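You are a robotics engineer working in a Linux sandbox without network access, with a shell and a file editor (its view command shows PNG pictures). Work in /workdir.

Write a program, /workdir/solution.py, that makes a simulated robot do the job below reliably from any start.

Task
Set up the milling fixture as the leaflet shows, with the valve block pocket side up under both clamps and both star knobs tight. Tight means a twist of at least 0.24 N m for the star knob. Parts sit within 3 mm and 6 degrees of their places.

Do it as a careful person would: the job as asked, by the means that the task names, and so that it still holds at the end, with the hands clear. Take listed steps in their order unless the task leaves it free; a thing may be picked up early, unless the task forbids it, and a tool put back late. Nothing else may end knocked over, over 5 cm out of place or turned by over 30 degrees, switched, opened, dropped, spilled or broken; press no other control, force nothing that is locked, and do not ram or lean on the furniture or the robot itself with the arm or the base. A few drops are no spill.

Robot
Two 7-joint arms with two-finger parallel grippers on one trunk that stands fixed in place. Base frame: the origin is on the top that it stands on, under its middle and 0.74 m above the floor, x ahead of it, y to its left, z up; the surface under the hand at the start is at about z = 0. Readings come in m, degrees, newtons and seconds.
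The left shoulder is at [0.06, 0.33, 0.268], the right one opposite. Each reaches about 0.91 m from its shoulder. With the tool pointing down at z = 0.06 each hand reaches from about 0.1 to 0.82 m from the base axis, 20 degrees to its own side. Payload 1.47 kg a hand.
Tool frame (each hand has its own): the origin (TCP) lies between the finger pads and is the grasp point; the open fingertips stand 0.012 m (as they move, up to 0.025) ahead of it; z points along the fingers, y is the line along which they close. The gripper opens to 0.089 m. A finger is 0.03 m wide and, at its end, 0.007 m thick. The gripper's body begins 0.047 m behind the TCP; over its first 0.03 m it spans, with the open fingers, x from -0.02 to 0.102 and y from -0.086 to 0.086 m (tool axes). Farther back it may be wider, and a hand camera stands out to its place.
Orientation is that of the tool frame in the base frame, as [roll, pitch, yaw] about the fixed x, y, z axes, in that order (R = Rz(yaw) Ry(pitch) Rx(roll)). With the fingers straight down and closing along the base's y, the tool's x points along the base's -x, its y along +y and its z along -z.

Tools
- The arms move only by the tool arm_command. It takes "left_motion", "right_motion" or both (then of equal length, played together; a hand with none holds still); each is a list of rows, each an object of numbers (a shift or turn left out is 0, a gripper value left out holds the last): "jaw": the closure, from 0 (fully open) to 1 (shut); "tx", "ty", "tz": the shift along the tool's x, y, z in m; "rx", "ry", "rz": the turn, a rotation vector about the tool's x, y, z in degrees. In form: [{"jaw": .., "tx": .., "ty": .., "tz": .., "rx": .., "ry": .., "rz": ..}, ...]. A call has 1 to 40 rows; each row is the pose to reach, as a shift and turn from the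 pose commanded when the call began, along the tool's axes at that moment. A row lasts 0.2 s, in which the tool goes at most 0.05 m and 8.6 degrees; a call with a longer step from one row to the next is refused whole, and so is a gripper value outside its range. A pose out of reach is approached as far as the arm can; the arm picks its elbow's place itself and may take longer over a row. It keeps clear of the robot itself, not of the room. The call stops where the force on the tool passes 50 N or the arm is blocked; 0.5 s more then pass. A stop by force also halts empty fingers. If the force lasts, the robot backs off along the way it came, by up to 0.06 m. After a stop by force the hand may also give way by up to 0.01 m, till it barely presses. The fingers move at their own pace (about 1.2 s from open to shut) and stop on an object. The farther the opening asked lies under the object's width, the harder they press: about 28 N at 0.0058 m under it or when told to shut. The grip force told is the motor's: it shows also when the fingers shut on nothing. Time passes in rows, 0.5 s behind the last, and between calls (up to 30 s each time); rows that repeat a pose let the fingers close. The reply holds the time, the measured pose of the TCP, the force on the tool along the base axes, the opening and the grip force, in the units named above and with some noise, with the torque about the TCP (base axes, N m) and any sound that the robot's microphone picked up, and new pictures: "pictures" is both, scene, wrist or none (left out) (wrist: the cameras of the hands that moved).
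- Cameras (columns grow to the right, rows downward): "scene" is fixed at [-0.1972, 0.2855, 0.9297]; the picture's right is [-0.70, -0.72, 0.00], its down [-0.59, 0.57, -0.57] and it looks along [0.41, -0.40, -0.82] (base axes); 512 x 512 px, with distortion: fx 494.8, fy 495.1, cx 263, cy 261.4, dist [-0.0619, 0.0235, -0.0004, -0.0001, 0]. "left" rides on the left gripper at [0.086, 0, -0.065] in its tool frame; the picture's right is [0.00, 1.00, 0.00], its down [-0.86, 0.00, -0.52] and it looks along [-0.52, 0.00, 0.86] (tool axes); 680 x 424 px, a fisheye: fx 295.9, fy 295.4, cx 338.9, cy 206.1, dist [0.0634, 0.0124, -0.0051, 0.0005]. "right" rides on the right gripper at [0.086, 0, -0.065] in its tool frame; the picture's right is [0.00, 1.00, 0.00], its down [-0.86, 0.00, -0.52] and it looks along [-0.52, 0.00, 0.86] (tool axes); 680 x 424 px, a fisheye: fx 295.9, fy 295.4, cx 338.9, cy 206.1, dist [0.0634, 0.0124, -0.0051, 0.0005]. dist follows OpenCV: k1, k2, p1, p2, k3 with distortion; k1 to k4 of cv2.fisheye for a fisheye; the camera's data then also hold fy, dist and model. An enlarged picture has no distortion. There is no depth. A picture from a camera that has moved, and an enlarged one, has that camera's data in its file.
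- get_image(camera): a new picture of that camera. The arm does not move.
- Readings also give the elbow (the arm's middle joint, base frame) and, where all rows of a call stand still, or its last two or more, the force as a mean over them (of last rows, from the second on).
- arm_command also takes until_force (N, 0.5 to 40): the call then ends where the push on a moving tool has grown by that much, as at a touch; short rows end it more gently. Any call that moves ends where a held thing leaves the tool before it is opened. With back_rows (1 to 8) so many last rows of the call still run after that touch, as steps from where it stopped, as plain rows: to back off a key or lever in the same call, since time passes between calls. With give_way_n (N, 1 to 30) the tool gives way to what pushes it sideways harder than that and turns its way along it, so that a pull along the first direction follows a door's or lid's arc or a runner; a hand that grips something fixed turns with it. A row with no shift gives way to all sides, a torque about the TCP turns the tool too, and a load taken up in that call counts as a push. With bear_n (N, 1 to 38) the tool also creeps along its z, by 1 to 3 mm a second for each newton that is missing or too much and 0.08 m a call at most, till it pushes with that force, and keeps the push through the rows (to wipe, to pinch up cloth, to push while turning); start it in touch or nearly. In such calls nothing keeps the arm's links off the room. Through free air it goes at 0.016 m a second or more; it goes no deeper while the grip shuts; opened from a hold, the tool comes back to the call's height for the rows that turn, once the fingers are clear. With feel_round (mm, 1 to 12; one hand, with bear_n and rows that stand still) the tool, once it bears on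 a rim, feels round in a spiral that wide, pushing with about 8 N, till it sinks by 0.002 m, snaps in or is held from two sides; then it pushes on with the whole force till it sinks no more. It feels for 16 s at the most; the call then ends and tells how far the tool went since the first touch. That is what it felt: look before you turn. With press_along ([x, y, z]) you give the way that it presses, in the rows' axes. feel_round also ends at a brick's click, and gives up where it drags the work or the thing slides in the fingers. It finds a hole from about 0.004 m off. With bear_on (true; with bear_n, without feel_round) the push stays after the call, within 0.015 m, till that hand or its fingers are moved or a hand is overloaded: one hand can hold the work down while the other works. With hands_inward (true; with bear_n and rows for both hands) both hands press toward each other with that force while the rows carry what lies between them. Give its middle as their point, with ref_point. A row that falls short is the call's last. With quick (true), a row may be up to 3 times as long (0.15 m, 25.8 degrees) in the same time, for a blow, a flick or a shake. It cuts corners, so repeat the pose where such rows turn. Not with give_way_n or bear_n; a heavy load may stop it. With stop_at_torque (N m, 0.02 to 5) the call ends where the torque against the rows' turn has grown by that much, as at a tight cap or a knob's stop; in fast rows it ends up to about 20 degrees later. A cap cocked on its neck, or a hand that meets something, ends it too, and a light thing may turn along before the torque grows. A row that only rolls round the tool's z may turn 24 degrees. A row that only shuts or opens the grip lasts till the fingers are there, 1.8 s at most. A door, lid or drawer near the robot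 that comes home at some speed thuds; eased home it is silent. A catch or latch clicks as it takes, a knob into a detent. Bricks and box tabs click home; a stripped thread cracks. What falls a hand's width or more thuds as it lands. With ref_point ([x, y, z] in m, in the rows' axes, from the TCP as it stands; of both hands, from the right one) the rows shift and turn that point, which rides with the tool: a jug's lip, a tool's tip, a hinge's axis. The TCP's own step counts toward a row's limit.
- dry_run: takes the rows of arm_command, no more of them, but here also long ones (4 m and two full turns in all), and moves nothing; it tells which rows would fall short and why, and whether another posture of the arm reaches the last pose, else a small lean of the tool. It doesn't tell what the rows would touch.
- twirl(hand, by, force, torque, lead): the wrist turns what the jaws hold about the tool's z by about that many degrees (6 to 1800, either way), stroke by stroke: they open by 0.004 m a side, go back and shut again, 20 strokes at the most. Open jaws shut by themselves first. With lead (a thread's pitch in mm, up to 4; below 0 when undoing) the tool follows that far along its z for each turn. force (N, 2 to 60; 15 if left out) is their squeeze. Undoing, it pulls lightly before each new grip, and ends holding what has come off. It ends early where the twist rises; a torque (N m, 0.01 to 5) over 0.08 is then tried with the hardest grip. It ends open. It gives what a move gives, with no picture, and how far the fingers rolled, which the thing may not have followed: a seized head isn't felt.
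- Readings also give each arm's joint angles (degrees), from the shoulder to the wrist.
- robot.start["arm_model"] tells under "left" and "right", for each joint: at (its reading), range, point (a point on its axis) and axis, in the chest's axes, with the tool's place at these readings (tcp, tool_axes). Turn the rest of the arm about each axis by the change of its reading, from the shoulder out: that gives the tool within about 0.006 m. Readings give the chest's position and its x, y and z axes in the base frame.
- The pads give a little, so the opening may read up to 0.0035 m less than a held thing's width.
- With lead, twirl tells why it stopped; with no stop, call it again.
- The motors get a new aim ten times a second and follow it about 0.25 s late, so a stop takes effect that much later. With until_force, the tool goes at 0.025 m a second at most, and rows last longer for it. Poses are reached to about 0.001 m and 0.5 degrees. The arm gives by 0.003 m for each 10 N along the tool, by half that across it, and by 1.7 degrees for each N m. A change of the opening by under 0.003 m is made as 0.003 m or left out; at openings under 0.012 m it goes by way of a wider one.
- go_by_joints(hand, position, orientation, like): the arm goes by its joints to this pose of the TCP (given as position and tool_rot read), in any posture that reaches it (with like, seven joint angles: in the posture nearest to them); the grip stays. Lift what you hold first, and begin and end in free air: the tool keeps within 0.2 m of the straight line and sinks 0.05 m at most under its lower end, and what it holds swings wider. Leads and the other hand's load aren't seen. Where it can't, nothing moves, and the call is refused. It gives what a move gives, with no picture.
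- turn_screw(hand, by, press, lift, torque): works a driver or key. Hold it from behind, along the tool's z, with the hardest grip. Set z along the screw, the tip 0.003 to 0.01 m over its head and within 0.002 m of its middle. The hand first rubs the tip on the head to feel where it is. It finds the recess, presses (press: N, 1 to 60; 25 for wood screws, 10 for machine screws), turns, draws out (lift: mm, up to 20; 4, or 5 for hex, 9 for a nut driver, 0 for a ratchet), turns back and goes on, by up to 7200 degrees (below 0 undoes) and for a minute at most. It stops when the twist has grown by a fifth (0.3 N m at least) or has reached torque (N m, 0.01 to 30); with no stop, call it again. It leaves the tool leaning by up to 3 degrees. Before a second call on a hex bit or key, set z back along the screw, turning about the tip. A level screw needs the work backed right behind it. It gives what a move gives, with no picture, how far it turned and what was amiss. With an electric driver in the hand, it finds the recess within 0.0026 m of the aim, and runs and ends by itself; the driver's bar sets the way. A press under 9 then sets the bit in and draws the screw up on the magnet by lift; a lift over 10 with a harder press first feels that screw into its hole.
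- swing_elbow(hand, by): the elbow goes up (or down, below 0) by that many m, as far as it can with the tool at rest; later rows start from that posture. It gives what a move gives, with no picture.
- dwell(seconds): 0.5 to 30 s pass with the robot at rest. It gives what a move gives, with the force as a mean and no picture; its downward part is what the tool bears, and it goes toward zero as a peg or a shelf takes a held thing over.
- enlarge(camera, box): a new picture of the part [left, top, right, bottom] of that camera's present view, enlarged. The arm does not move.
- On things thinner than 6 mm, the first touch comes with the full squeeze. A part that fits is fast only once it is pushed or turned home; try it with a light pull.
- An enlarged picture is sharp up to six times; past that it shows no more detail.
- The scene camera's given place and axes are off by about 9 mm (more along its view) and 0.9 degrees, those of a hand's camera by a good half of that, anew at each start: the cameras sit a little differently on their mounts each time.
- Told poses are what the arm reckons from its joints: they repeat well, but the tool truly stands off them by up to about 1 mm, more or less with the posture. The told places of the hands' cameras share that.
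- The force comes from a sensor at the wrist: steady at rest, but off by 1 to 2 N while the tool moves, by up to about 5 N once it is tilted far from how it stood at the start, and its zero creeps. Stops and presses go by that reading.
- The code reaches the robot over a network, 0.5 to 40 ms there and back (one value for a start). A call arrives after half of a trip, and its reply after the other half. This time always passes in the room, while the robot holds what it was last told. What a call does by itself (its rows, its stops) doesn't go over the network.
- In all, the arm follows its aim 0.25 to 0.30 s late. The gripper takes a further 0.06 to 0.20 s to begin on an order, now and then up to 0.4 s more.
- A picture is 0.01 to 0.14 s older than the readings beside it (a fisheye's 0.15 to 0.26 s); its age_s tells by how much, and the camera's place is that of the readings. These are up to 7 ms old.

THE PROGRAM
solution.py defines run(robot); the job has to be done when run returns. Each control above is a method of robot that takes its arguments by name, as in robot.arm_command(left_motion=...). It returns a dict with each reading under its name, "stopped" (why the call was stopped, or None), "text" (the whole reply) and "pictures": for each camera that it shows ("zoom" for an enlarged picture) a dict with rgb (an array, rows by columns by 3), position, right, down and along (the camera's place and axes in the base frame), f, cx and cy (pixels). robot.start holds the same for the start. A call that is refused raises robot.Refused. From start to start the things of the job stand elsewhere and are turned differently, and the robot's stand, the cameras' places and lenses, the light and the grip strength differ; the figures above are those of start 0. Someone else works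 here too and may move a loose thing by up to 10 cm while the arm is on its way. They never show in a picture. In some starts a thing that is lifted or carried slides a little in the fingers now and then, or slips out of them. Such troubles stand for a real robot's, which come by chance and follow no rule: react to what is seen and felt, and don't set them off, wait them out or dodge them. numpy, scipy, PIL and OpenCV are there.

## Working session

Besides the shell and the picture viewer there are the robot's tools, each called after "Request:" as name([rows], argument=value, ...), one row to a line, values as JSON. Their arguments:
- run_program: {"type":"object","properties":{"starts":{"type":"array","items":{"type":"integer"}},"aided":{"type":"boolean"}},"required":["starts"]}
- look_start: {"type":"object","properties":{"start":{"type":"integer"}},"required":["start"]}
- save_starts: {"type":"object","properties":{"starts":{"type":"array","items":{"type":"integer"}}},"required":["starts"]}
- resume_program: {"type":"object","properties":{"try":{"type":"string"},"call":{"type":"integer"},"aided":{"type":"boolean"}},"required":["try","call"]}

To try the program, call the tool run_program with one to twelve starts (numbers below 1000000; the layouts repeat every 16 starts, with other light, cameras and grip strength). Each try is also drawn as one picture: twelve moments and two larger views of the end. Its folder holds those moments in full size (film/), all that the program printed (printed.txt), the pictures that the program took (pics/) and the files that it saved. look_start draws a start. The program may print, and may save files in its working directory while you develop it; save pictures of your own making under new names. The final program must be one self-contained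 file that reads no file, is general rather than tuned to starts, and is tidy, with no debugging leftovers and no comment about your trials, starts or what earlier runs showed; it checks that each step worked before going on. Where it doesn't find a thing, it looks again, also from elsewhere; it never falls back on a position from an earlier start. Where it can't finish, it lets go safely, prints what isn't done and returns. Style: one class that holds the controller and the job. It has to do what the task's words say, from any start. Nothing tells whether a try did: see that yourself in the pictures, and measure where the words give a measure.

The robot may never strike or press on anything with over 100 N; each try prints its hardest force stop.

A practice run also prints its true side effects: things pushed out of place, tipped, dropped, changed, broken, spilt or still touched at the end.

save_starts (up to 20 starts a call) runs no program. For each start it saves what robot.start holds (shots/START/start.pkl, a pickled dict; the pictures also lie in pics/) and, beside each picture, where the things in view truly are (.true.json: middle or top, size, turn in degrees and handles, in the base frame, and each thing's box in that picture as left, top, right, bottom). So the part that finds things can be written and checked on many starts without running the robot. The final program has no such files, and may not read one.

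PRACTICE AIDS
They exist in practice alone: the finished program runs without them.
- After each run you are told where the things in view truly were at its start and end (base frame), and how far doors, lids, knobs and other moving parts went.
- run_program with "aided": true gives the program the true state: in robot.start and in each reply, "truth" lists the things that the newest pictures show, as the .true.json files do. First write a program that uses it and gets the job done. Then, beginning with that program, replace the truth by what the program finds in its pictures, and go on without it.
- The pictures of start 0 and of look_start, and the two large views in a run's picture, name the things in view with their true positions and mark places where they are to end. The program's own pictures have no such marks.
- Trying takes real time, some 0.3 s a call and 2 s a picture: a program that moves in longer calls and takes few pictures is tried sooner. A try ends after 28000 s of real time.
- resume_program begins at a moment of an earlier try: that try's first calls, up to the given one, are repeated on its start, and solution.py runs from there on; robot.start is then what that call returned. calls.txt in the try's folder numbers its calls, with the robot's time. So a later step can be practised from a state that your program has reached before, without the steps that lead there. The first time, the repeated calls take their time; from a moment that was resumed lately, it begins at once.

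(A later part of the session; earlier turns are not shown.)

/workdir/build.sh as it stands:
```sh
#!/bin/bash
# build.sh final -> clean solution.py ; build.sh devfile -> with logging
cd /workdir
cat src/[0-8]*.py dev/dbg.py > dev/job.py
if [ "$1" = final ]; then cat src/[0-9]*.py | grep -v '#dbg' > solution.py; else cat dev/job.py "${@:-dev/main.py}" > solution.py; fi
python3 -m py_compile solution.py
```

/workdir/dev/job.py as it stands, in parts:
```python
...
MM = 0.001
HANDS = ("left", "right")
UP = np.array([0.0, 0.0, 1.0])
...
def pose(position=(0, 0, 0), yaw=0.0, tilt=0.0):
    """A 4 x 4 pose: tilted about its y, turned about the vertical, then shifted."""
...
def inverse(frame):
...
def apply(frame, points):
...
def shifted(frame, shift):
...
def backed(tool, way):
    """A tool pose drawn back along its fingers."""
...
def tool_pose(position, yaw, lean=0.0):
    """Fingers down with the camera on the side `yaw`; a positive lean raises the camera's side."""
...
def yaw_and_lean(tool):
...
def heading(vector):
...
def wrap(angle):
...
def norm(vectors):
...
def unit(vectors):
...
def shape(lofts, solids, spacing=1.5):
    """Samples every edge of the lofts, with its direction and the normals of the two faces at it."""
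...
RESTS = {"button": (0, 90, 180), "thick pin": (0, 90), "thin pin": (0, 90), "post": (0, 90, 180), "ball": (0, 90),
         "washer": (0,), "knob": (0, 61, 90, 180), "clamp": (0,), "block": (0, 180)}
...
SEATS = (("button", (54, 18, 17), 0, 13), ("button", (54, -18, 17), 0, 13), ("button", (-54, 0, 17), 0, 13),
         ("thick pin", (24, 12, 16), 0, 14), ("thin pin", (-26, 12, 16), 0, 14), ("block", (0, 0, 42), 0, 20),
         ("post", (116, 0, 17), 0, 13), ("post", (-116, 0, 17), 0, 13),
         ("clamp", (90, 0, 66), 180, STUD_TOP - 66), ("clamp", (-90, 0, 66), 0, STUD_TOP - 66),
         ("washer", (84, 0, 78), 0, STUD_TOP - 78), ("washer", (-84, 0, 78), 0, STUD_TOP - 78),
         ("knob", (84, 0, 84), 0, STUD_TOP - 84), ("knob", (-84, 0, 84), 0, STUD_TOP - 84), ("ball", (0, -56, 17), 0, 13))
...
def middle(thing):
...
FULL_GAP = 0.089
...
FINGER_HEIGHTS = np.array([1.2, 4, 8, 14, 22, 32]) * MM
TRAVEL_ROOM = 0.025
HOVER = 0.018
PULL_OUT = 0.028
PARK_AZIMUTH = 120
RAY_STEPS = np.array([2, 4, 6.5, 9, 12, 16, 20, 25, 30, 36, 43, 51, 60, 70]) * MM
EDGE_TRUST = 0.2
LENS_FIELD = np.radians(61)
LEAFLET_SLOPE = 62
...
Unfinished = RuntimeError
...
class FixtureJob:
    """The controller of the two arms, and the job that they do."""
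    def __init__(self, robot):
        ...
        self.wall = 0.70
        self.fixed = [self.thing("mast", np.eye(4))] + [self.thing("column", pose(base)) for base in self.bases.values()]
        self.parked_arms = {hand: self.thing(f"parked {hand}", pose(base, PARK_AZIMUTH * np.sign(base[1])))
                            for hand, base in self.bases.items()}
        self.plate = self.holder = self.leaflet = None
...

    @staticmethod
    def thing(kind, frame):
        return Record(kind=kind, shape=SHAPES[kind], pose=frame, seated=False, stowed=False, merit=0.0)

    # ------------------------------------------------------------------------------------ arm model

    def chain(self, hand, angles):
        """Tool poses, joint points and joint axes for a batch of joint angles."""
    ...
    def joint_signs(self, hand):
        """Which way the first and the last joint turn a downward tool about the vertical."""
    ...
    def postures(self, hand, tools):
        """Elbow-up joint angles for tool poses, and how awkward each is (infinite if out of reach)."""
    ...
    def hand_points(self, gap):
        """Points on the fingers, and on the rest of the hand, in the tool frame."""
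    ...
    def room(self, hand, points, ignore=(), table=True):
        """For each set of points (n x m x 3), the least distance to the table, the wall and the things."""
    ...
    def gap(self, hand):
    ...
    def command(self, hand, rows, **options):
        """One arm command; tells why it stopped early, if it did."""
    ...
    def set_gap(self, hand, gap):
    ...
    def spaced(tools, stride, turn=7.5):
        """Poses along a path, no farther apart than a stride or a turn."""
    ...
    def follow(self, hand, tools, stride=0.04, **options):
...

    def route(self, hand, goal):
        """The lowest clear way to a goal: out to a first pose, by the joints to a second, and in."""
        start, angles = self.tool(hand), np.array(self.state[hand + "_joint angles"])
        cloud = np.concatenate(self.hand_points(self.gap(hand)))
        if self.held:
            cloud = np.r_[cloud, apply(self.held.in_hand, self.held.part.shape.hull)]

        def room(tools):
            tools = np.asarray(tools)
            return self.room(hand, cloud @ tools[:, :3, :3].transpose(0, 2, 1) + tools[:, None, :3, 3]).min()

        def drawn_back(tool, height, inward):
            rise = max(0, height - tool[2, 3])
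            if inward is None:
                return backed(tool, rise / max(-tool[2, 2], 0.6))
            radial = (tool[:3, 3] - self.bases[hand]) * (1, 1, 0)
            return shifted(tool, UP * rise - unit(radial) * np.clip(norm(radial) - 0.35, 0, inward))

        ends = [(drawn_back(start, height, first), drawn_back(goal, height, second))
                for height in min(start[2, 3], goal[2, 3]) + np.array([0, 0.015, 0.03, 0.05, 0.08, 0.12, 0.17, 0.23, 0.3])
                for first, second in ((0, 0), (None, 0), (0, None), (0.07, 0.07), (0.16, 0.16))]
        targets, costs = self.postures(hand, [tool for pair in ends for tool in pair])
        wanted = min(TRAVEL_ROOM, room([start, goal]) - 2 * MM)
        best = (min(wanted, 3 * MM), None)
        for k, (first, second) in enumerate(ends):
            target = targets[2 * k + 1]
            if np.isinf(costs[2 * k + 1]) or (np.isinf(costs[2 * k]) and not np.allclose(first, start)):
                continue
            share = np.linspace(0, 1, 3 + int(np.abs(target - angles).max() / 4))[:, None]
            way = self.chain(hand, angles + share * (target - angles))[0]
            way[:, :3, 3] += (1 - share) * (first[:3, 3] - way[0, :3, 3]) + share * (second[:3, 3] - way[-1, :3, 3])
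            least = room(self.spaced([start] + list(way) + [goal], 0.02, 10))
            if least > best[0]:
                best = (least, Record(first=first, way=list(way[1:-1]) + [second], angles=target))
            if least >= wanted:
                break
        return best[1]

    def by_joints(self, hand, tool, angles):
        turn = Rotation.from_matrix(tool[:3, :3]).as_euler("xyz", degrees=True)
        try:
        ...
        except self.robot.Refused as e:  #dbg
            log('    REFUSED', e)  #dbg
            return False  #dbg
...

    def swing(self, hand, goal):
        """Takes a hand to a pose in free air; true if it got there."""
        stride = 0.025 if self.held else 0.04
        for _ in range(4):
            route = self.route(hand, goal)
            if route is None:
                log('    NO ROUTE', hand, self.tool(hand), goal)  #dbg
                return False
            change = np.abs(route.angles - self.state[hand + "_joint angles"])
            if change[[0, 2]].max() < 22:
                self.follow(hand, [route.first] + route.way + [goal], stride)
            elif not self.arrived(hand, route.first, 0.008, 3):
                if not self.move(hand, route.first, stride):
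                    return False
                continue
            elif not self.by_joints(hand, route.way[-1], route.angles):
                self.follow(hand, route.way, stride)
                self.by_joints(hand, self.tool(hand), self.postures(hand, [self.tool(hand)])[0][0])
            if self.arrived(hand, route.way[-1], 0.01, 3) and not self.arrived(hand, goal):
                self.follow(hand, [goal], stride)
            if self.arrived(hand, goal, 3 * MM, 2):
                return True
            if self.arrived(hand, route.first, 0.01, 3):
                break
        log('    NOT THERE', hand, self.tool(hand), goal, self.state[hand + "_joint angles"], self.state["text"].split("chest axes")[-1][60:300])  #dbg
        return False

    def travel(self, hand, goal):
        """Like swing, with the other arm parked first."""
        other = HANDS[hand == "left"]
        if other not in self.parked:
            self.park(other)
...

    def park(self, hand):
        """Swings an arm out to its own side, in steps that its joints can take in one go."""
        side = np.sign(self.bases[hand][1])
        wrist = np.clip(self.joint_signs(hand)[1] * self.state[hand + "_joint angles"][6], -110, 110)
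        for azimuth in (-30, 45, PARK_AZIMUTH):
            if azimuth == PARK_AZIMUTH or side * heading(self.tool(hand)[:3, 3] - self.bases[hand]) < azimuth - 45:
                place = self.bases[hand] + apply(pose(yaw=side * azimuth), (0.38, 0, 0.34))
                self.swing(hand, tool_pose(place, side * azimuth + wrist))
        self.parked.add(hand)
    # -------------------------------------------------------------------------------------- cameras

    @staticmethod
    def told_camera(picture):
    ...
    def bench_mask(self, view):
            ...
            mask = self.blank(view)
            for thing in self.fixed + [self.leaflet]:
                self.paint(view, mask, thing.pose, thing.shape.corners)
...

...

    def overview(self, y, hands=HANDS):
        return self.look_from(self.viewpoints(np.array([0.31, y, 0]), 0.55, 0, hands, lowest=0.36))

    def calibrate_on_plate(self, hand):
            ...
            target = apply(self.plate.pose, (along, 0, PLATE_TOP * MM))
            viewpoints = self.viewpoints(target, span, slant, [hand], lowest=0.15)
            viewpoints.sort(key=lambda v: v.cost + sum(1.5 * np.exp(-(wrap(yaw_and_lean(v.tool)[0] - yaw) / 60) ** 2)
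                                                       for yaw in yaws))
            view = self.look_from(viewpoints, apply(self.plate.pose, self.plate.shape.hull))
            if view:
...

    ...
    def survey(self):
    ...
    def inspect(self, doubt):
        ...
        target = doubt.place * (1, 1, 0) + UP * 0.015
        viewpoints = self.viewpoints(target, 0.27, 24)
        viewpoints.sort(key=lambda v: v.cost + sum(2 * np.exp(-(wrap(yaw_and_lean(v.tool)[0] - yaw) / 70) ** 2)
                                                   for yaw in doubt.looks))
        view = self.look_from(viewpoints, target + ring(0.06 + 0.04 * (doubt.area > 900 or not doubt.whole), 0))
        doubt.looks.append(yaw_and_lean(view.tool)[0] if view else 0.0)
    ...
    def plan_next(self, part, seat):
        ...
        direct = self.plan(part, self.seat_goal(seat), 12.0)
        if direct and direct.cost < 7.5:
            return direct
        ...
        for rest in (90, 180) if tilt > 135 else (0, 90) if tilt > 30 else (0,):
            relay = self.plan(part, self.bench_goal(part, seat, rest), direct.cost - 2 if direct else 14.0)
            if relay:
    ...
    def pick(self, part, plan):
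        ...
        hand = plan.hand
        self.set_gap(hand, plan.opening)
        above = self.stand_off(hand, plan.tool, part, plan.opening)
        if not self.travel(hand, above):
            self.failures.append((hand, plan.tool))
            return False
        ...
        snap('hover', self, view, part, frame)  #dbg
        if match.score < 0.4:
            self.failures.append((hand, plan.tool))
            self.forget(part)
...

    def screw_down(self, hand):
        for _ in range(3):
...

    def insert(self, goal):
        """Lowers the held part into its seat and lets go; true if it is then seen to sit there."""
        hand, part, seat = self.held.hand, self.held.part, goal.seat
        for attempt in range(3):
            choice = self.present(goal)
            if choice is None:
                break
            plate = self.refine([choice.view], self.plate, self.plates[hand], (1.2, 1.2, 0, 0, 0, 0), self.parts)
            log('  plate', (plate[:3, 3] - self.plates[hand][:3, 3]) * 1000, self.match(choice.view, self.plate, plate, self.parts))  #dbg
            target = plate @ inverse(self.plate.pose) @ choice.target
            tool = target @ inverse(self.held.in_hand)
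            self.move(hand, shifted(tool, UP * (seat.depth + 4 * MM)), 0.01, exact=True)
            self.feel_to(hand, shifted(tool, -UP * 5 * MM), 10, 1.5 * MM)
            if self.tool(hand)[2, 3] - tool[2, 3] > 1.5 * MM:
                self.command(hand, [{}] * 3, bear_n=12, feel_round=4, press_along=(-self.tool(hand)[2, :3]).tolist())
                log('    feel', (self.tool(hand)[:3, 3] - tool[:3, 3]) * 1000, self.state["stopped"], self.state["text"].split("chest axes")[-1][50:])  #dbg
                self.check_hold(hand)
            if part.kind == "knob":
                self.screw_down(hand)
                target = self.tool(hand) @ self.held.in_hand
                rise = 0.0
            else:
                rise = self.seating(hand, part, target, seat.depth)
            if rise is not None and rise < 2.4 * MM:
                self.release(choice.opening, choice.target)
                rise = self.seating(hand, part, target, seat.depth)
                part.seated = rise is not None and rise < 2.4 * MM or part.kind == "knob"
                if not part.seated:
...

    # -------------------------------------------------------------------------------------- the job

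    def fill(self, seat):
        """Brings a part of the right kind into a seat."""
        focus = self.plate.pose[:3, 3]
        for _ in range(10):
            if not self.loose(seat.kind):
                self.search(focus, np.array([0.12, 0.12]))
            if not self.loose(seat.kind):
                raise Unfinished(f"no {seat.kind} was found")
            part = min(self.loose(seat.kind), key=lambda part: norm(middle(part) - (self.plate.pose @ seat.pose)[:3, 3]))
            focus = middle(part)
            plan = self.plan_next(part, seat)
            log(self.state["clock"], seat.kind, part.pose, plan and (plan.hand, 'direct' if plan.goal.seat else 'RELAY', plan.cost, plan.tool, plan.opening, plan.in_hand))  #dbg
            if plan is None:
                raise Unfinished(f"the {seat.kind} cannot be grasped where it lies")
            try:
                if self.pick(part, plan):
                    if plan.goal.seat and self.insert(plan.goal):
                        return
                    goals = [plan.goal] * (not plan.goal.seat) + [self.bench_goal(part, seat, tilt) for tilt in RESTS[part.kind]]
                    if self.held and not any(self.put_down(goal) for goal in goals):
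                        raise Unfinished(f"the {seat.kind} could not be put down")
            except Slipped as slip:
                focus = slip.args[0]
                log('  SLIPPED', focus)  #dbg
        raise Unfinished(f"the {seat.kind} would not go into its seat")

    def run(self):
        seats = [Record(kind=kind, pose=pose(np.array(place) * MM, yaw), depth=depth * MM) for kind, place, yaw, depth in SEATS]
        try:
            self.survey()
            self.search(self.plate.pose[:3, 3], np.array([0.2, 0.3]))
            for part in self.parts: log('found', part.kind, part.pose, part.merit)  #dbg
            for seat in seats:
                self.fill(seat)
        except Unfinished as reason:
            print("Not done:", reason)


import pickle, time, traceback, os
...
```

Request:
run_program(starts=[1,4,7,12])

```text
start 1: the program crashed; ended at 0 s after 0 calls; force stops 0; side effects: none; picture: runs/021_start1/film.png
truly, at the start (base frame, m): rest button middle [0.421, -0.377, 0.013], turned 175.0 degrees; rest button middle [0.155, -0.341, 0.013], turned -136.0 degrees; rest button middle [0.375, -0.214, 0.013], turned -96.0 degrees; thick locating pin middle [0.214, -0.22, 0.023], turned -97.0 degrees; thin locating pin middle [0.275, -0.332, 0.029], turned -88.0 degrees; tooling ball middle [0.422, -0.208, 0.027], turned 38.0 degrees; valve block middle [0.422, 0.366, 0.012], turned 88.0 degrees; heel post middle [0.397, -0.445, 0.028], turned 2.0 degrees; strap clamp middle [0.163, 0.096, 0.006], turned -114.0 degrees; thick washer middle [0.331, -0.278, 0.032], turned -88.0 degrees; heel post middle [0.191, -0.476, 0.028], turned -95.0 degrees; strap clamp middle [0.403, 0.048, 0.006], turned 125.0 degrees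; thick washer middle [0.333, -0.33, 0.032], turned -88.0 degrees; star knob middle [0.438, 0.224, 0.014], turned -160.0 degrees; star knob middle [0.196, 0.232, 0.014], turned -130.0 degrees; leaflet middle [0.558, -0.064, 0.133], turned -88.0 degrees
truly, at the end (base frame, m): rest button middle [0.421, -0.377, 0.013], turned 175.0 degrees; rest button middle [0.155, -0.341, 0.013], turned -136.0 degrees; rest button middle [0.375, -0.214, 0.013], turned -96.0 degrees; thick locating pin middle [0.214, -0.22, 0.023], turned -97.0 degrees; thin locating pin middle [0.275, -0.332, 0.029], turned -88.0 degrees; tooling ball middle [0.422, -0.208, 0.027], turned 38.0 degrees; valve block middle [0.422, 0.366, 0.012], turned 88.0 degrees; heel post middle [0.397, -0.445, 0.028], turned 2.0 degrees; strap clamp middle [0.163, 0.096, 0.006], turned -114.0 degrees; thick washer middle [0.331, -0.278, 0.032], turned -88.0 degrees; heel post middle [0.191, -0.476, 0.028], turned -95.0 degrees; strap clamp middle [0.403, 0.048, 0.006], turned 125.0 degrees; thick washer middle [0.333, -0.33, 0.032], turned -88.0 degrees; star knob middle [0.438, 0.224, 0.014], turned -160.0 degrees; star knob middle [0.196, 0.232, 0.014], turned -130.0 degrees; leaflet middle [0.558, -0.064, 0.133], turned -88.0 degrees
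Traceback (most recent call last):
  File "solution.py", line 1790, in run
    J = FixtureJob(Spy())
  File "solution.py", line 370, in __init__
    self.parked_arms = {hand: self.thing(f"parked {hand}", pose(base, PARK_AZIMUTH * np.sign(base[1])))
                              ~~~~~~~~~~^^^^^^^^^^^^^^^^^^^^^^^^^^^^^^^^^^^^^^^^^^^^^^^^^^^^^^^^^^^^^^^
  File "solution.py", line 382, in thing
    return Record(kind=kind, shape=SHAPES[kind], pose=frame, seated=False, stowed=False, merit=0.0)
                                   ~~~~~~^^^^^^
KeyError: 'parked left'

start 4: the program crashed; ended at 0 s after 0 calls; force stops 0; side effects: none; picture: runs/021_start4/film.png
truly, at the start (base frame, m): rest button middle [0.378, -0.23, 0.013], turned -10.0 degrees; rest button middle [0.433, -0.518, 0.013], turned -74.0 degrees; rest button middle [0.089, -0.453, 0.013], turned 151.0 degrees; thick locating pin middle [0.061, -0.531, 0.006], turned -82.0 degrees; thin locating pin middle [0.173, -0.532, 0.029], turned -97.0 degrees; tooling ball middle [0.255, -0.64, 0.027], turned -75.0 degrees; valve block middle [0.158, 0.043, 0.012], turned -175.0 degrees; heel post middle [0.066, -0.624, 0.028], turned 121.0 degrees; strap clamp middle [0.239, -0.039, 0.006], turned 18.0 degrees; thick washer middle [0.238, -0.488, 0.032], turned -97.0 degrees; heel post middle [0.175, -0.324, 0.028], turned 95.0 degrees; strap clamp middle [0.249, 0.151, 0.006], turned -85.0 degrees; thick washer middle [0.231, -0.54, 0.032], turned -97.0 degrees; star knob middle [0.353, 0.019, 0.014], turned -145.0 degrees; star knob middle [0.38, -0.283, 0.014], turned -98.0 degrees; fixture parts holder middle [0.17, -0.558, 0.017], turned -97.0 degrees
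truly, at the end (base frame, m): rest button middle [0.378, -0.23, 0.013], turned -10.0 degrees; rest button middle [0.433, -0.518, 0.013], turned -74.0 degrees; rest button middle [0.089, -0.453, 0.013], turned 151.0 degrees; thick locating pin middle [0.061, -0.531, 0.006], turned -82.0 degrees; thin locating pin middle [0.173, -0.532, 0.029], turned -97.0 degrees; tooling ball middle [0.255, -0.64, 0.027], turned -75.0 degrees; valve block middle [0.158, 0.043, 0.012], turned -175.0 degrees; heel post middle [0.066, -0.624, 0.028], turned 121.0 degrees; strap clamp middle [0.239, -0.039, 0.006], turned 18.0 degrees; thick washer middle [0.238, -0.488, 0.032], turned -97.0 degrees; heel post middle [0.175, -0.324, 0.028], turned 95.0 degrees; strap clamp middle [0.249, 0.151, 0.006], turned -85.0 degrees; thick washer middle [0.231, -0.54, 0.032], turned -97.0 degrees; star knob middle [0.353, 0.019, 0.014], turned -145.0 degrees; star knob middle [0.38, -0.283, 0.014], turned -98.0 degrees; fixture parts holder middle [0.17, -0.558, 0.017], turned -97.0 degrees
Traceback (most recent call last):
  File "solution.py", line 1790, in run
    J = FixtureJob(Spy())
  File "solution.py", line 370, in __init__
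    self.parked_arms = {hand: self.thing(f"parked {hand}", pose(base, PARK_AZIMUTH * np.sign(base[1])))
                              ~~~~~~~~~~^^^^^^^^^^^^^^^^^^^^^^^^^^^^^^^^^^^^^^^^^^^^^^^^^^^^^^^^^^^^^^^
  File "solution.py", line 382, in thing
    return Record(kind=kind, shape=SHAPES[kind], pose=frame, seated=False, stowed=False, merit=0.0)
                                   ~~~~~~^^^^^^
KeyError: 'parked left'

start 7: the program crashed; ended at 0 s after 0 calls; force stops 0; side effects: none; picture: runs/021_start7/film.png
truly, at the start (base frame, m): rest button middle [0.466, -0.346, 0.013], turned -46.0 degrees; rest button middle [0.186, -0.623, 0.013], turned 85.0 degrees; rest button middle [0.171, -0.325, 0.013], turned 179.0 degrees; thick locating pin middle [0.113, -0.568, 0.023], turned -118.0 degrees; thin locating pin middle [0.318, -0.495, 0.029], turned -81.0 degrees; tooling ball middle [0.362, -0.683, 0.027], turned 18.0 degrees; valve block middle [0.144, -0.007, 0.012], turned -41.0 degrees; heel post middle [0.136, -0.469, 0.028], turned 119.0 degrees; strap clamp middle [0.361, 0.187, 0.006], turned -22.0 degrees; thick washer middle [0.367, -0.435, 0.032], turned -81.0 degrees; heel post middle [0.326, -0.667, 0.01], turned -7.0 degrees; strap clamp middle [0.149, -0.242, 0.006], turned 93.0 degrees; thick washer middle [0.375, -0.486, 0.032], turned -81.0 degrees; star knob middle [0.305, -0.089, 0.014], turned -131.0 degrees; star knob middle [0.158, -0.16, 0.014], turned 94.0 degrees; leaflet middle [0.595, -0.301, 0.133], turned -89.0 degrees
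truly, at the end (base frame, m): rest button middle [0.466, -0.346, 0.013], turned -46.0 degrees; rest button middle [0.186, -0.623, 0.013], turned 85.0 degrees; rest button middle [0.171, -0.325, 0.013], turned 179.0 degrees; thick locating pin middle [0.113, -0.568, 0.023], turned -118.0 degrees; thin locating pin middle [0.318, -0.495, 0.029], turned -81.0 degrees; tooling ball middle [0.362, -0.683, 0.027], turned 18.0 degrees; valve block middle [0.144, -0.007, 0.012], turned -41.0 degrees; heel post middle [0.136, -0.469, 0.028], turned 119.0 degrees; strap clamp middle [0.361, 0.187, 0.006], turned -22.0 degrees; thick washer middle [0.367, -0.435, 0.032], turned -81.0 degrees; heel post middle [0.326, -0.667, 0.01], turned -7.0 degrees; strap clamp middle [0.149, -0.242, 0.006], turned 93.0 degrees; thick washer middle [0.375, -0.486, 0.032], turned -81.0 degrees; star knob middle [0.305, -0.089, 0.014], turned -131.0 degrees; star knob middle [0.158, -0.16, 0.014], turned 94.0 degrees; leaflet middle [0.595, -0.301, 0.133], turned -89.0 degrees
Traceback (most recent call last):
  File "solution.py", line 1790, in run
    J = FixtureJob(Spy())
  File "solution.py", line 370, in __init__
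    self.parked_arms = {hand: self.thing(f"parked {hand}", pose(base, PARK_AZIMUTH * np.sign(base[1])))
                              ~~~~~~~~~~^^^^^^^^^^^^^^^^^^^^^^^^^^^^^^^^^^^^^^^^^^^^^^^^^^^^^^^^^^^^^^^
  File "solution.py", line 382, in thing
    return Record(kind=kind, shape=SHAPES[kind], pose=frame, seated=False, stowed=False, merit=0.0)
                                   ~~~~~~^^^^^^
KeyError: 'parked left'

start 12: the program crashed; ended at 0 s after 0 calls; force stops 0; side effects: none; picture: runs/021_start12/film.png
truly, at the start (base frame, m): rest button middle [0.247, -0.578, 0.013], turned 8.0 degrees; rest button middle [0.406, -0.416, 0.013], turned -6.0 degrees; rest button middle [0.17, -0.302, 0.013], turned 30.0 degrees; thick locating pin middle [0.124, -0.461, 0.023], turned -48.0 degrees; thin locating pin middle [0.293, -0.393, 0.029], turned -95.0 degrees; tooling ball middle [0.347, -0.561, 0.027], turned 152.0 degrees; valve block middle [0.075, 0.149, 0.012], turned 90.0 degrees; heel post middle [0.325, -0.308, 0.01], turned 87.0 degrees; strap clamp middle [0.418, -0.097, 0.006], turned -23.0 degrees; thick washer middle [0.355, -0.346, 0.032], turned -95.0 degrees; heel post middle [0.402, -0.545, 0.01], turned 56.0 degrees; strap clamp middle [0.126, 0.014, 0.006], turned 40.0 degrees; thick washer middle [0.351, -0.397, 0.032], turned -95.0 degrees; star knob middle [0.591, 0.075, 0.014], turned -9.0 degrees; star knob middle [0.31, 0.091, 0.014], turned -89.0 degrees; fixture parts holder middle [0.291, -0.419, 0.017], turned -95.0 degrees
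truly, at the end (base frame, m): rest button middle [0.247, -0.578, 0.013], turned 8.0 degrees; rest button middle [0.406, -0.416, 0.013], turned -6.0 degrees; rest button middle [0.17, -0.302, 0.013], turned 30.0 degrees; thick locating pin middle [0.124, -0.461, 0.023], turned -48.0 degrees; thin locating pin middle [0.293, -0.393, 0.029], turned -95.0 degrees; tooling ball middle [0.347, -0.561, 0.027], turned 152.0 degrees; valve block middle [0.075, 0.149, 0.012], turned 90.0 degrees; heel post middle [0.325, -0.308, 0.01], turned 87.0 degrees; strap clamp middle [0.418, -0.097, 0.006], turned -23.0 degrees; thick washer middle [0.355, -0.346, 0.032], turned -95.0 degrees; heel post middle [0.402, -0.545, 0.01], turned 56.0 degrees; strap clamp middle [0.126, 0.014, 0.006], turned 40.0 degrees; thick washer middle [0.351, -0.397, 0.032], turned -95.0 degrees; star knob middle [0.591, 0.075, 0.014], turned -9.0 degrees; star knob middle [0.31, 0.091, 0.014], turned -89.0 degrees; fixture parts holder middle [0.291, -0.419, 0.017], turned -95.0 degrees
Traceback (most recent call last):
  File "solution.py", line 1790, in run
    J = FixtureJob(Spy())
  File "solution.py", line 370, in __init__
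    self.parked_arms = {hand: self.thing(f"parked {hand}", pose(base, PARK_AZIMUTH * np.sign(base[1])))
                              ~~~~~~~~~~^^^^^^^^^^^^^^^^^^^^^^^^^^^^^^^^^^^^^^^^^^^^^^^^^^^^^^^^^^^^^^^
  File "solution.py", line 382, in thing
    return Record(kind=kind, shape=SHAPES[kind], pose=frame, seated=False, stowed=False, merit=0.0)
                                   ~~~~~~^^^^^^
KeyError: 'parked left'
```

```bash
cd /tmp/bash_jobs.$UID/ && ls -t | head -3; for d in $(ls -t | head -3); do ls -la $d; done; grep -l "def legs" -r . 2>/dev/null | head
```

```text
37988abeddf7
total 20
drwx------ 2 agent agent 4096 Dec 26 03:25 .
drwx------ 3 agent agent 4096 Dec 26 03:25 ..
-rw-r--r-- 1 agent agent    5 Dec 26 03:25 pid
-rw-r--r-- 1 agent agent    0 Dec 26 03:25 stderr
-rw-r--r-- 1 agent agent   13 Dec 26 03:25 stdout
-rw-r--r-- 1 agent agent  311 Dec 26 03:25 waiter
```

```bash
cd /workdir && cat > ed.py <<'EOF'
import glob,re
def _files(): return sorted(glob.glob('/workdir/src/*.py'))
def sub(old,new,every=False):
    hits=[f for f in _files() if old in open(f).read()]
    n=sum(open(f).read().count(old) for f in hits)
    if n==0 or (n>1 and not every): print('!!! FAILED',n,repr(old[:70])); return
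    for f in hits:
        s=open(f).read(); open(f,'w').write(s.replace(old,new))
def method(name,new):
    """replace a method (with its decorator) by new text"""
    for f in _files():
        s=open(f).read()
        m=re.search(r'(    @staticmethod\n)?    def '+name+r'\(.*?\n(?=    def |    @static|    # ---|\Z)',s,re.S)
        if m:
            open(f,'w').write(s[:m.start()]+(new.strip('\n')+'\n\n' if new else '')+s[m.end():]); return
    print('!!! NO METHOD',name)
EOF
python3 - <<'EOF'
from ed import *
sub('TRAVEL_ROOM = 0.025\n','''TRAVEL_ROOM = 0.025
CARRY_HEIGHT = 0.072
SWING_HEIGHT = 0.17
SEAT_TOLERANCE = 2.3 * MM
KNOB_TORQUE = 0.4
KNOB_PITCH = 1.25
''')
sub('''        self.fixed = [self.thing("mast", np.eye(4))] + [self.thing("column", pose(base)) for base in self.bases.values()]
        self.parked_arms = {hand: self.thing(f"parked {hand}", pose(base, PARK_AZIMUTH * np.sign(base[1])))
''','''        self.body = [self.thing("mast", np.eye(4))] + [self.thing("column", pose(base)) for base in self.bases.values()]
        self.guards = [self.thing(thing.kind + " guard", thing.pose) for thing in self.body]
        self.parked_arms = {hand: self.thing(f"{hand} arm guard", pose(base, PARK_AZIMUTH * np.sign(base[1])))
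''')
sub('self.fixed + [self.leaflet]','self.body + [self.leaflet]',True)
sub('self.fixed','self.guards',True)
method('route','''
    def route(self, hand, goal):
        """The lowest clear way to a goal: out to a first pose, by the joints to a second, and in."""
        start, angles = self.tool(hand), np.array(self.state[hand + "_joint angles"])
        cloud = np.concatenate(self.hand_points(self.gap(hand)))
        if self.held and self.held.hand == hand:
            cloud = np.r_[cloud, apply(self.held.in_hand, self.held.part.shape.hull)]

        def placed(tools):
            tools = np.asarray(tools)
            return cloud @ tools[:, :3, :3].transpose(0, 2, 1) + tools[:, None, :3, 3]

        def drawn_back(tool, height, inward):
            rise = max(0, height - tool[2, 3])
            if inward is None:
                return backed(tool, rise / max(-tool[2, 2], 0.6))
            radial = (tool[:3, 3] - self.bases[hand]) * (1, 1, 0)
            return shifted(tool, UP * rise - unit(radial) * np.clip(norm(radial) - 0.35, 0, inward))

        ends = [(drawn_back(start, height, first), drawn_back(goal, height, second))
                for height in min(start[2, 3], goal[2, 3]) + np.array([0, 0.015, 0.03, 0.05, 0.08, 0.12, 0.17, 0.23, 0.3])
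                for first, second in ((0, 0), (None, 0), (0, None), (0.07, 0.07), (0.16, 0.16))]
        targets, costs = self.postures(hand, [tool for pair in ends for tool in pair])
        wanted = min(TRAVEL_ROOM, self.room(hand, placed([start, goal])).min() - 2 * MM)
        best = (min(wanted, 3 * MM) - 1e-4, None)
        for k, (first, second) in enumerate(ends):
            target = targets[2 * k + 1]
            if np.isinf(costs[2 * k + 1]) or (np.isinf(costs[2 * k]) and not np.allclose(first, start)):
                continue
            share = np.linspace(0, 1, 3 + int(np.abs(target - angles).max() / 4))[:, None]
            joints = angles + share * (target - angles)
            way = self.chain(hand, joints)[0]
            way[:, :3, 3] += (1 - share) * (first[:3, 3] - way[0, :3, 3]) + share * (second[:3, 3] - way[-1, :3, 3])
            way[-1] = second
            wide = np.abs(target - angles)[[0, 2]].max() > 22
            merit = min(wanted, self.room(hand, placed(self.spaced([start, *way, goal], 0.02, 10))).min())
            if norm(second[:3, 3] - first[:3, 3]) > 0.05:
                low = SWING_HEIGHT if wide and not self.held else CARRY_HEIGHT
                merit -= 5e-4 * max(0, low - placed(way)[..., 2].min())
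            if merit > best[0]:
                best = (merit, Record(first=first, way=way, joints=joints, wide=wide))
            if merit >= wanted:
                break
        return best[1]

    def legs(self, route):
        """Cuts a route's way into stretches that bow out and sag so little that the joints may turn evenly."""
        places, begin = route.way[:, :3, 3], 0
        for end in range(2, len(places)):
            stretch = places[begin:end + 1]
            bow = norm(np.cross(stretch - stretch[0], unit(stretch[-1] - stretch[0]))).max()
            if bow > (0.035 if self.held else 0.07) or stretch[[0, -1], 2].min() - stretch[:, 2].min() > 0.015:
                yield slice(begin + 1, end)
                begin = end - 1
        yield slice(begin + 1, len(places))
''')
method('swing','''
    def swing(self, hand, goal):
        """Takes a hand to a pose in free air; true if it got there."""
        stride = 0.025 if self.held else 0.04
        for _ in range(4):
            route = self.route(hand, goal)
            if route is None:
                log('    NO ROUTE', hand, self.tool(hand), goal)  #dbg
                return False
            if not route.wide:
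                self.follow(hand, [route.first, *route.way[1:], goal], stride)
            elif not self.arrived(hand, route.first, 0.008, 3):
                if not self.move(hand, route.first, stride):
                    log('    NOT OUT', hand, self.tool(hand), route.first)  #dbg
                    return False
                continue
            else:
                for leg in self.legs(route):
                    if not self.by_joints(hand, route.way[leg][-1], route.joints[leg][-1]):
                        self.follow(hand, route.way[leg], stride)
                    if not self.arrived(hand, route.way[leg][-1], 0.02, 5):
                        break
            if self.arrived(hand, route.way[-1], 0.01, 3) and not self.arrived(hand, goal):
                self.follow(hand, [goal], stride)
            if self.arrived(hand, goal, 3 * MM, 2):
                return True
            if self.arrived(hand, route.first, 0.01, 3):
                break
        log('    NOT THERE', hand, self.tool(hand), goal, self.state[hand + "_joint angles"], self.state["text"].split("chest axes")[-1][60:300])  #dbg
        return False
''')
method('park','''
    def park(self, hand):
        """Swings an arm out to its own side."""
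        side = np.sign(self.bases[hand][1])
        wrist = np.clip(self.joint_signs(hand)[1] * self.state[hand + "_joint angles"][6], -110, 110)
        place = self.bases[hand] + apply(pose(yaw=side * PARK_AZIMUTH), (0.38, 0, 0.34))
        for _ in range(3):
            if self.swing(hand, tool_pose(place, side * PARK_AZIMUTH + wrist)):
                break
            self.move(hand, shifted(backed(self.tool(hand), 0.04), UP * 0.04))
        self.parked.add(hand)
''')
sub("log('    REFUSED', e)","log('    REFUSED', e, hand, self.tool(hand), tool, self.state[hand + '_joint angles'], angles.round())")
sub('direct.cost < 7.5','direct.cost < 6')
sub('direct.cost - 2 if direct else 14.0','(direct.cost - 2.5) / 1.5 if direct else 14.0')
sub('''        if match.score < 0.4:
''','''        again = any(norm(tool[:3, 3] - plan.tool[:3, 3]) < 0.04 for _, tool in self.failures)
        if match.score < (0.45 if again else 0.6):
            self.phantoms += [(part.kind, middle(part))] * again
''')
sub('''            self.set_gap(hand, plan.opening)
            self.forget(part)
''','''            self.set_gap(hand, plan.opening)
            self.phantoms += [(part.kind, middle(part))] * again
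            self.forget(part)
''')
method('seating','''
    def in_seat(self, view, part, target, depth):
        """A part's pose in line with its seat as a view shows it, and how well that matches."""
        others = [self.plate] + self.parts
        frames = [shifted(target, UP * rise) @ pose(yaw=yaw) for rise in np.arange(-1 * MM, depth + 3 * MM, 0.7 * MM)
                  for yaw in (range(0, 60, 5) if part.kind == "knob" else (0,))]
        best = max(frames, key=lambda frame: self.match(view, part, frame, others).score)
        frame = self.refine([view], part, best, (0.4, 0.4, 1.5, 0.5, 0.5, 2), others)
        match = self.match(view, part, frame, others)
        log('  seating', (apply(frame, part.shape.middle) - apply(target, part.shape.middle)) * 1000, match)  #dbg
        snap('seat', self, view, part, frame)  #dbg
        return Record(frame=frame, rise=frame[2, 3] - target[2, 3], score=match.score * min(1, match.share / 0.3))

    def seating(self, hand, part, target, depth):
        """How a part sits in its seat, from a new picture taken where the hand is."""
        view = self.close_up(hand, part, target, 0.008, [apply(target, part.shape.hull) + UP * depth])
        return self.in_seat(view, part, target, depth)

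    def check_seat(self, seat):
        """Looks from two sides whether a stray part has got into a seat, wholly or part of the way; gives it or None."""
        part = self.thing(seat.kind, self.plate.pose @ seat.pose)
        points = np.concatenate([apply(part.pose, part.shape.hull) + shift for shift in (-0.008, 0.008, UP * seat.depth)])
        found, yaws = [], []
        for _ in range(2):
            view = self.look_from(self.unlike(self.viewpoints(middle(part), 0.2, 35), yaws), points)
            if view:
                yaws.append(yaw_and_lean(view.tool)[0])
                found.append(self.in_seat(view, part, self.plates[view.hand] @ seat.pose, seat.depth))
        rises = [fit.rise for fit in found]
        if not found or np.mean([fit.score for fit in found]) < 0.6 or np.ptp(rises) > 2.5 * MM:
            return None
        part.pose, part.stowed = found[-1].frame, True
        part.seated = np.mean(rises) < SEAT_TOLERANCE and part.kind != "knob"
        self.parts.append(part)
        return part
''')
method('screw_down','''
    def twirl(self, hand, way):
        """Turns the knob between the jaws some turns in (1) or out (-1); true if the twist rose to the full torque."""
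        self.state = self.robot.twirl(hand=hand, by=1800 * way, force=20, torque=KNOB_TORQUE * (1 if way > 0 else 2),
                                      lead=KNOB_PITCH * way)
        log('    twirl', self.state["clock"], self.tool(hand), self.gap(hand), self.state["text"].split("chest axes")[-1][50:].replace("\\n", "|"))  #dbg
        return "rose to the torque" in (self.state["stopped"] or "")

    def screw_down(self, hand, part, target, seat):
        """Runs a knob that sits on its stud down till it is tight; false if it came off, or jammed and was undone."""
        held, self.held = self.held, None
        for _ in range(8):
            tight = self.twirl(hand, 1)
            fit = self.seating(hand, part, target, seat.depth)
            if fit.score < 0.5:
                break
            part.pose = fit.frame
            if tight and fit.rise < 1.5 * MM:
                return True
            yaw = heading(fit.frame[:3, 0])
            yaw += 60 * round(wrap(yaw_and_lean(self.tool(hand))[0] - yaw) / 60)
            self.move(hand, tool_pose(fit.frame[:3, 3] + UP * held.in_hand[2, 3], yaw), 4 * MM, exact=True)
            if tight:
                self.twirl(hand, -1)
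                if abs(self.gap(hand) - held.gap) < 3 * MM:
                    self.held = held
                    return False
        self.forget(part)
        return False

    def press_in(self, hand, part, target, seat):
        """Lets go of a part once it is seen or felt to be home; true if it then still sits there."""
        short = (self.tool(hand) @ self.held.in_hand @ pose(part.shape.middle))[2, 3] - apply(target, part.shape.middle)[2]
        fit = self.seating(hand, part, target, seat.depth)
        if (fit.rise if fit.score > 0.5 else abs(short)) > SEAT_TOLERANCE:
            return False
        self.release(self.held.opening, target)
        fit = self.seating(hand, part, target, seat.depth)
        if fit.score > 0.5 and fit.rise < SEAT_TOLERANCE:
            return True
        self.forget(part)
        return False
''')
method('insert','''
    def insert(self, goal):
        """Lowers the held part into its seat and lets go; true if it is then seen to sit there."""
        hand, part, seat = self.held.hand, self.held.part, goal.seat
        for _ in range(3):
            choice = self.present(goal)
            if choice is None:
                break
            plate = self.refine([choice.view], self.plate, self.plates[hand], (1.2, 1.2, 0, 0, 0, 0), self.parts)
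            log('  plate', (plate[:3, 3] - self.plates[hand][:3, 3]) * 1000, self.match(choice.view, self.plate, plate, self.parts))  #dbg
            target = plate @ inverse(self.plate.pose) @ choice.target
            tool = target @ inverse(self.held.in_hand)
            self.held.opening = choice.opening
            self.move(hand, shifted(tool, UP * (seat.depth + 4 * MM)), 0.01, exact=True)
            self.feel_to(hand, shifted(tool, -UP * 5 * MM), 10, 1.5 * MM)
            if self.tool(hand)[2, 3] - tool[2, 3] > 1.5 * MM:
                self.command(hand, [{}] * 3, bear_n=12, feel_round=4, press_along=(-self.tool(hand)[2, :3]).tolist())
                log('    feel', (self.tool(hand)[:3, 3] - tool[:3, 3]) * 1000, self.state["text"].split("chest axes")[-1][50:].replace("\\n", "|"))  #dbg
                self.check_hold(hand)
            part.seated = (self.screw_down if part.kind == "knob" else self.press_in)(hand, part, target, seat)
            self.rise(hand, max(0.01, tool[2, 3] + goal.lift - self.tool(hand)[2, 3]))
            if self.held is None:
                break
            self.failures.append((hand, tool))
        return part.seated
''')
sub('''    def overview(self''','''    @staticmethod
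    def unlike(viewpoints, yaws):
        """Viewpoints in an order that puts those last which look from about the given sides."""
        return sorted(viewpoints, key=lambda v: v.cost + sum(1.8 * np.exp(-(wrap(yaw_and_lean(v.tool)[0] - yaw) / 65) ** 2)
                                                             for yaw in yaws))

    def overview(self''')
sub('''            viewpoints = self.viewpoints(target, span, slant, [hand], lowest=0.15)
            viewpoints.sort(key=lambda v: v.cost + sum(1.5 * np.exp(-(wrap(yaw_and_lean(v.tool)[0] - yaw) / 60) ** 2)
                                                       for yaw in yaws))
''','''            viewpoints = self.unlike(self.viewpoints(target, span, slant, [hand], lowest=0.15), yaws)
''')
sub('''        viewpoints = self.viewpoints(target, 0.27, 24)
        viewpoints.sort(key=lambda v: v.cost + sum(2 * np.exp(-(wrap(yaw_and_lean(v.tool)[0] - yaw) / 70) ** 2)
                                                   for yaw in doubt.looks))
''','''        viewpoints = self.unlike(self.viewpoints(target, 0.27, 24), doubt.looks)
''')
open('src/70_job.py','w').write('''    # -------------------------------------------------------------------------------------- the job

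    def next_move(self, seat):
        """The nearest loose part that suits a seat and can be grasped, with the plan for it."""
        place = (self.plate.pose @ seat.pose)[:3, 3]
        if not self.loose(seat.kind):
            raise Unfinished(f"no {seat.kind} was found")
        for part in sorted(self.loose(seat.kind), key=lambda part: norm(middle(part) - place)):
            plan = self.plan_next(part, seat)
            log(self.state["clock"], seat.kind, part.pose, plan and (plan.hand, 'direct' if plan.goal.seat else 'RELAY', plan.cost, plan.tool, plan.opening, plan.in_hand))  #dbg
            if plan:
                return part, plan
        raise Unfinished(f"the {seat.kind} cannot be grasped where it lies")

    def set_aside(self, seat):
        """Puts the held part on the bench, in any way that it rests."""
        part = self.held.part
        if not any(self.put_down(self.bench_goal(part, seat, tilt)) for tilt in RESTS[part.kind]):
            raise Unfinished(f"the {part.kind} could not be put down")

    def fill(self, seat):
        """Brings a part of the right kind into a seat."""
        place = (self.plate.pose @ seat.pose)[:3, 3]
        for _ in range(14):
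            part, plan = self.next_move(seat)
            focus = middle(part)
            try:
                if self.pick(part, plan):
                    if plan.goal.seat:
                        focus = place
                        if self.insert(plan.goal):
                            return
                    else:
                        self.put_down(plan.goal)
                    if self.held:
                        self.set_aside(seat)
            except Slipped as slip:
                focus = slip.args[0]
                log('  SLIPPED', self.state["clock"], focus)  #dbg
                self.rise(plan.hand, 0.04)
            if seat.kind in self.missing() and norm((focus - place)[:2]) < 0.02:
                part = self.check_seat(seat)
                if part and part.seated:
                    return
            self.find_missing(focus, (0.09, 0.09))
        raise Unfinished(f"the {seat.kind} would not go into its seat")

    def find_missing(self, focus, spread):
        """Searches till no part is missing; a second time also where parts were taken for phantoms."""
        for _ in range(2):
            if self.missing():
                self.search(focus, np.array(spread))
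            if self.missing():
                self.phantoms = []

    def withdraw(self):
        """Sets down what a hand still holds, and takes both hands clear of the work."""
        if self.held:
            hand = self.held.hand
            try:
                self.feel_to(hand, shifted(self.tool(hand), -UP * self.tool(hand)[2, 3]), 3, 5 * MM)
                self.release(min(FULL_GAP, self.held.gap + 0.012), self.tool(hand) @ self.held.in_hand)
            except Slipped:
                self.rise(hand, 0.04)
        for hand in HANDS:
            if hand not in self.parked:
                self.park(hand)

    def run(self):
        seats = [Record(kind=kind, pose=pose(np.array(place) * MM, yaw), depth=depth * MM) for kind, place, yaw, depth in SEATS]
        try:
            self.survey()
            self.find_missing(self.plate.pose[:3, 3], (0.2, 0.3))
            for part in self.parts: log('found', part.kind, part.pose, part.merit)  #dbg
            while seats:
                self.fill(seats[0])
                seats.pop(0)
            print("The fixture is set up and both knobs are tight.")
        except (Unfinished, self.robot.Refused) as reason:
            print(f"Not done: {reason}. Still to be fitted: {', '.join(seat.kind for seat in seats)}.")
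        self.withdraw()
''')
EOF
./build.sh; python3 -m pyflakes solution.py 2>&1 | head; cd dev; python3 -c "
from job import *
import pickle
J=FixtureJob(Record(start=pickle.load(open('/workdir/shots/1/start.pkl','rb'))))
for h in HANDS:
    side=np.sign(J.bases[h][1]); g=tool_pose(J.bases[h] + apply(pose(yaw=side * PARK_AZIMUTH), (0.38, 0, 0.34)),side*120)
    r=J.route(h,g); print(r and (r.wide,list(J.legs(r))))
"
```

```text
python3.13: No module named pyflakes
(np.True_, [slice(1, 16, None), slice(16, 32, None), slice(32, 43, None)])
(np.True_, [slice(1, 27, None), slice(27, 40, None)])
```

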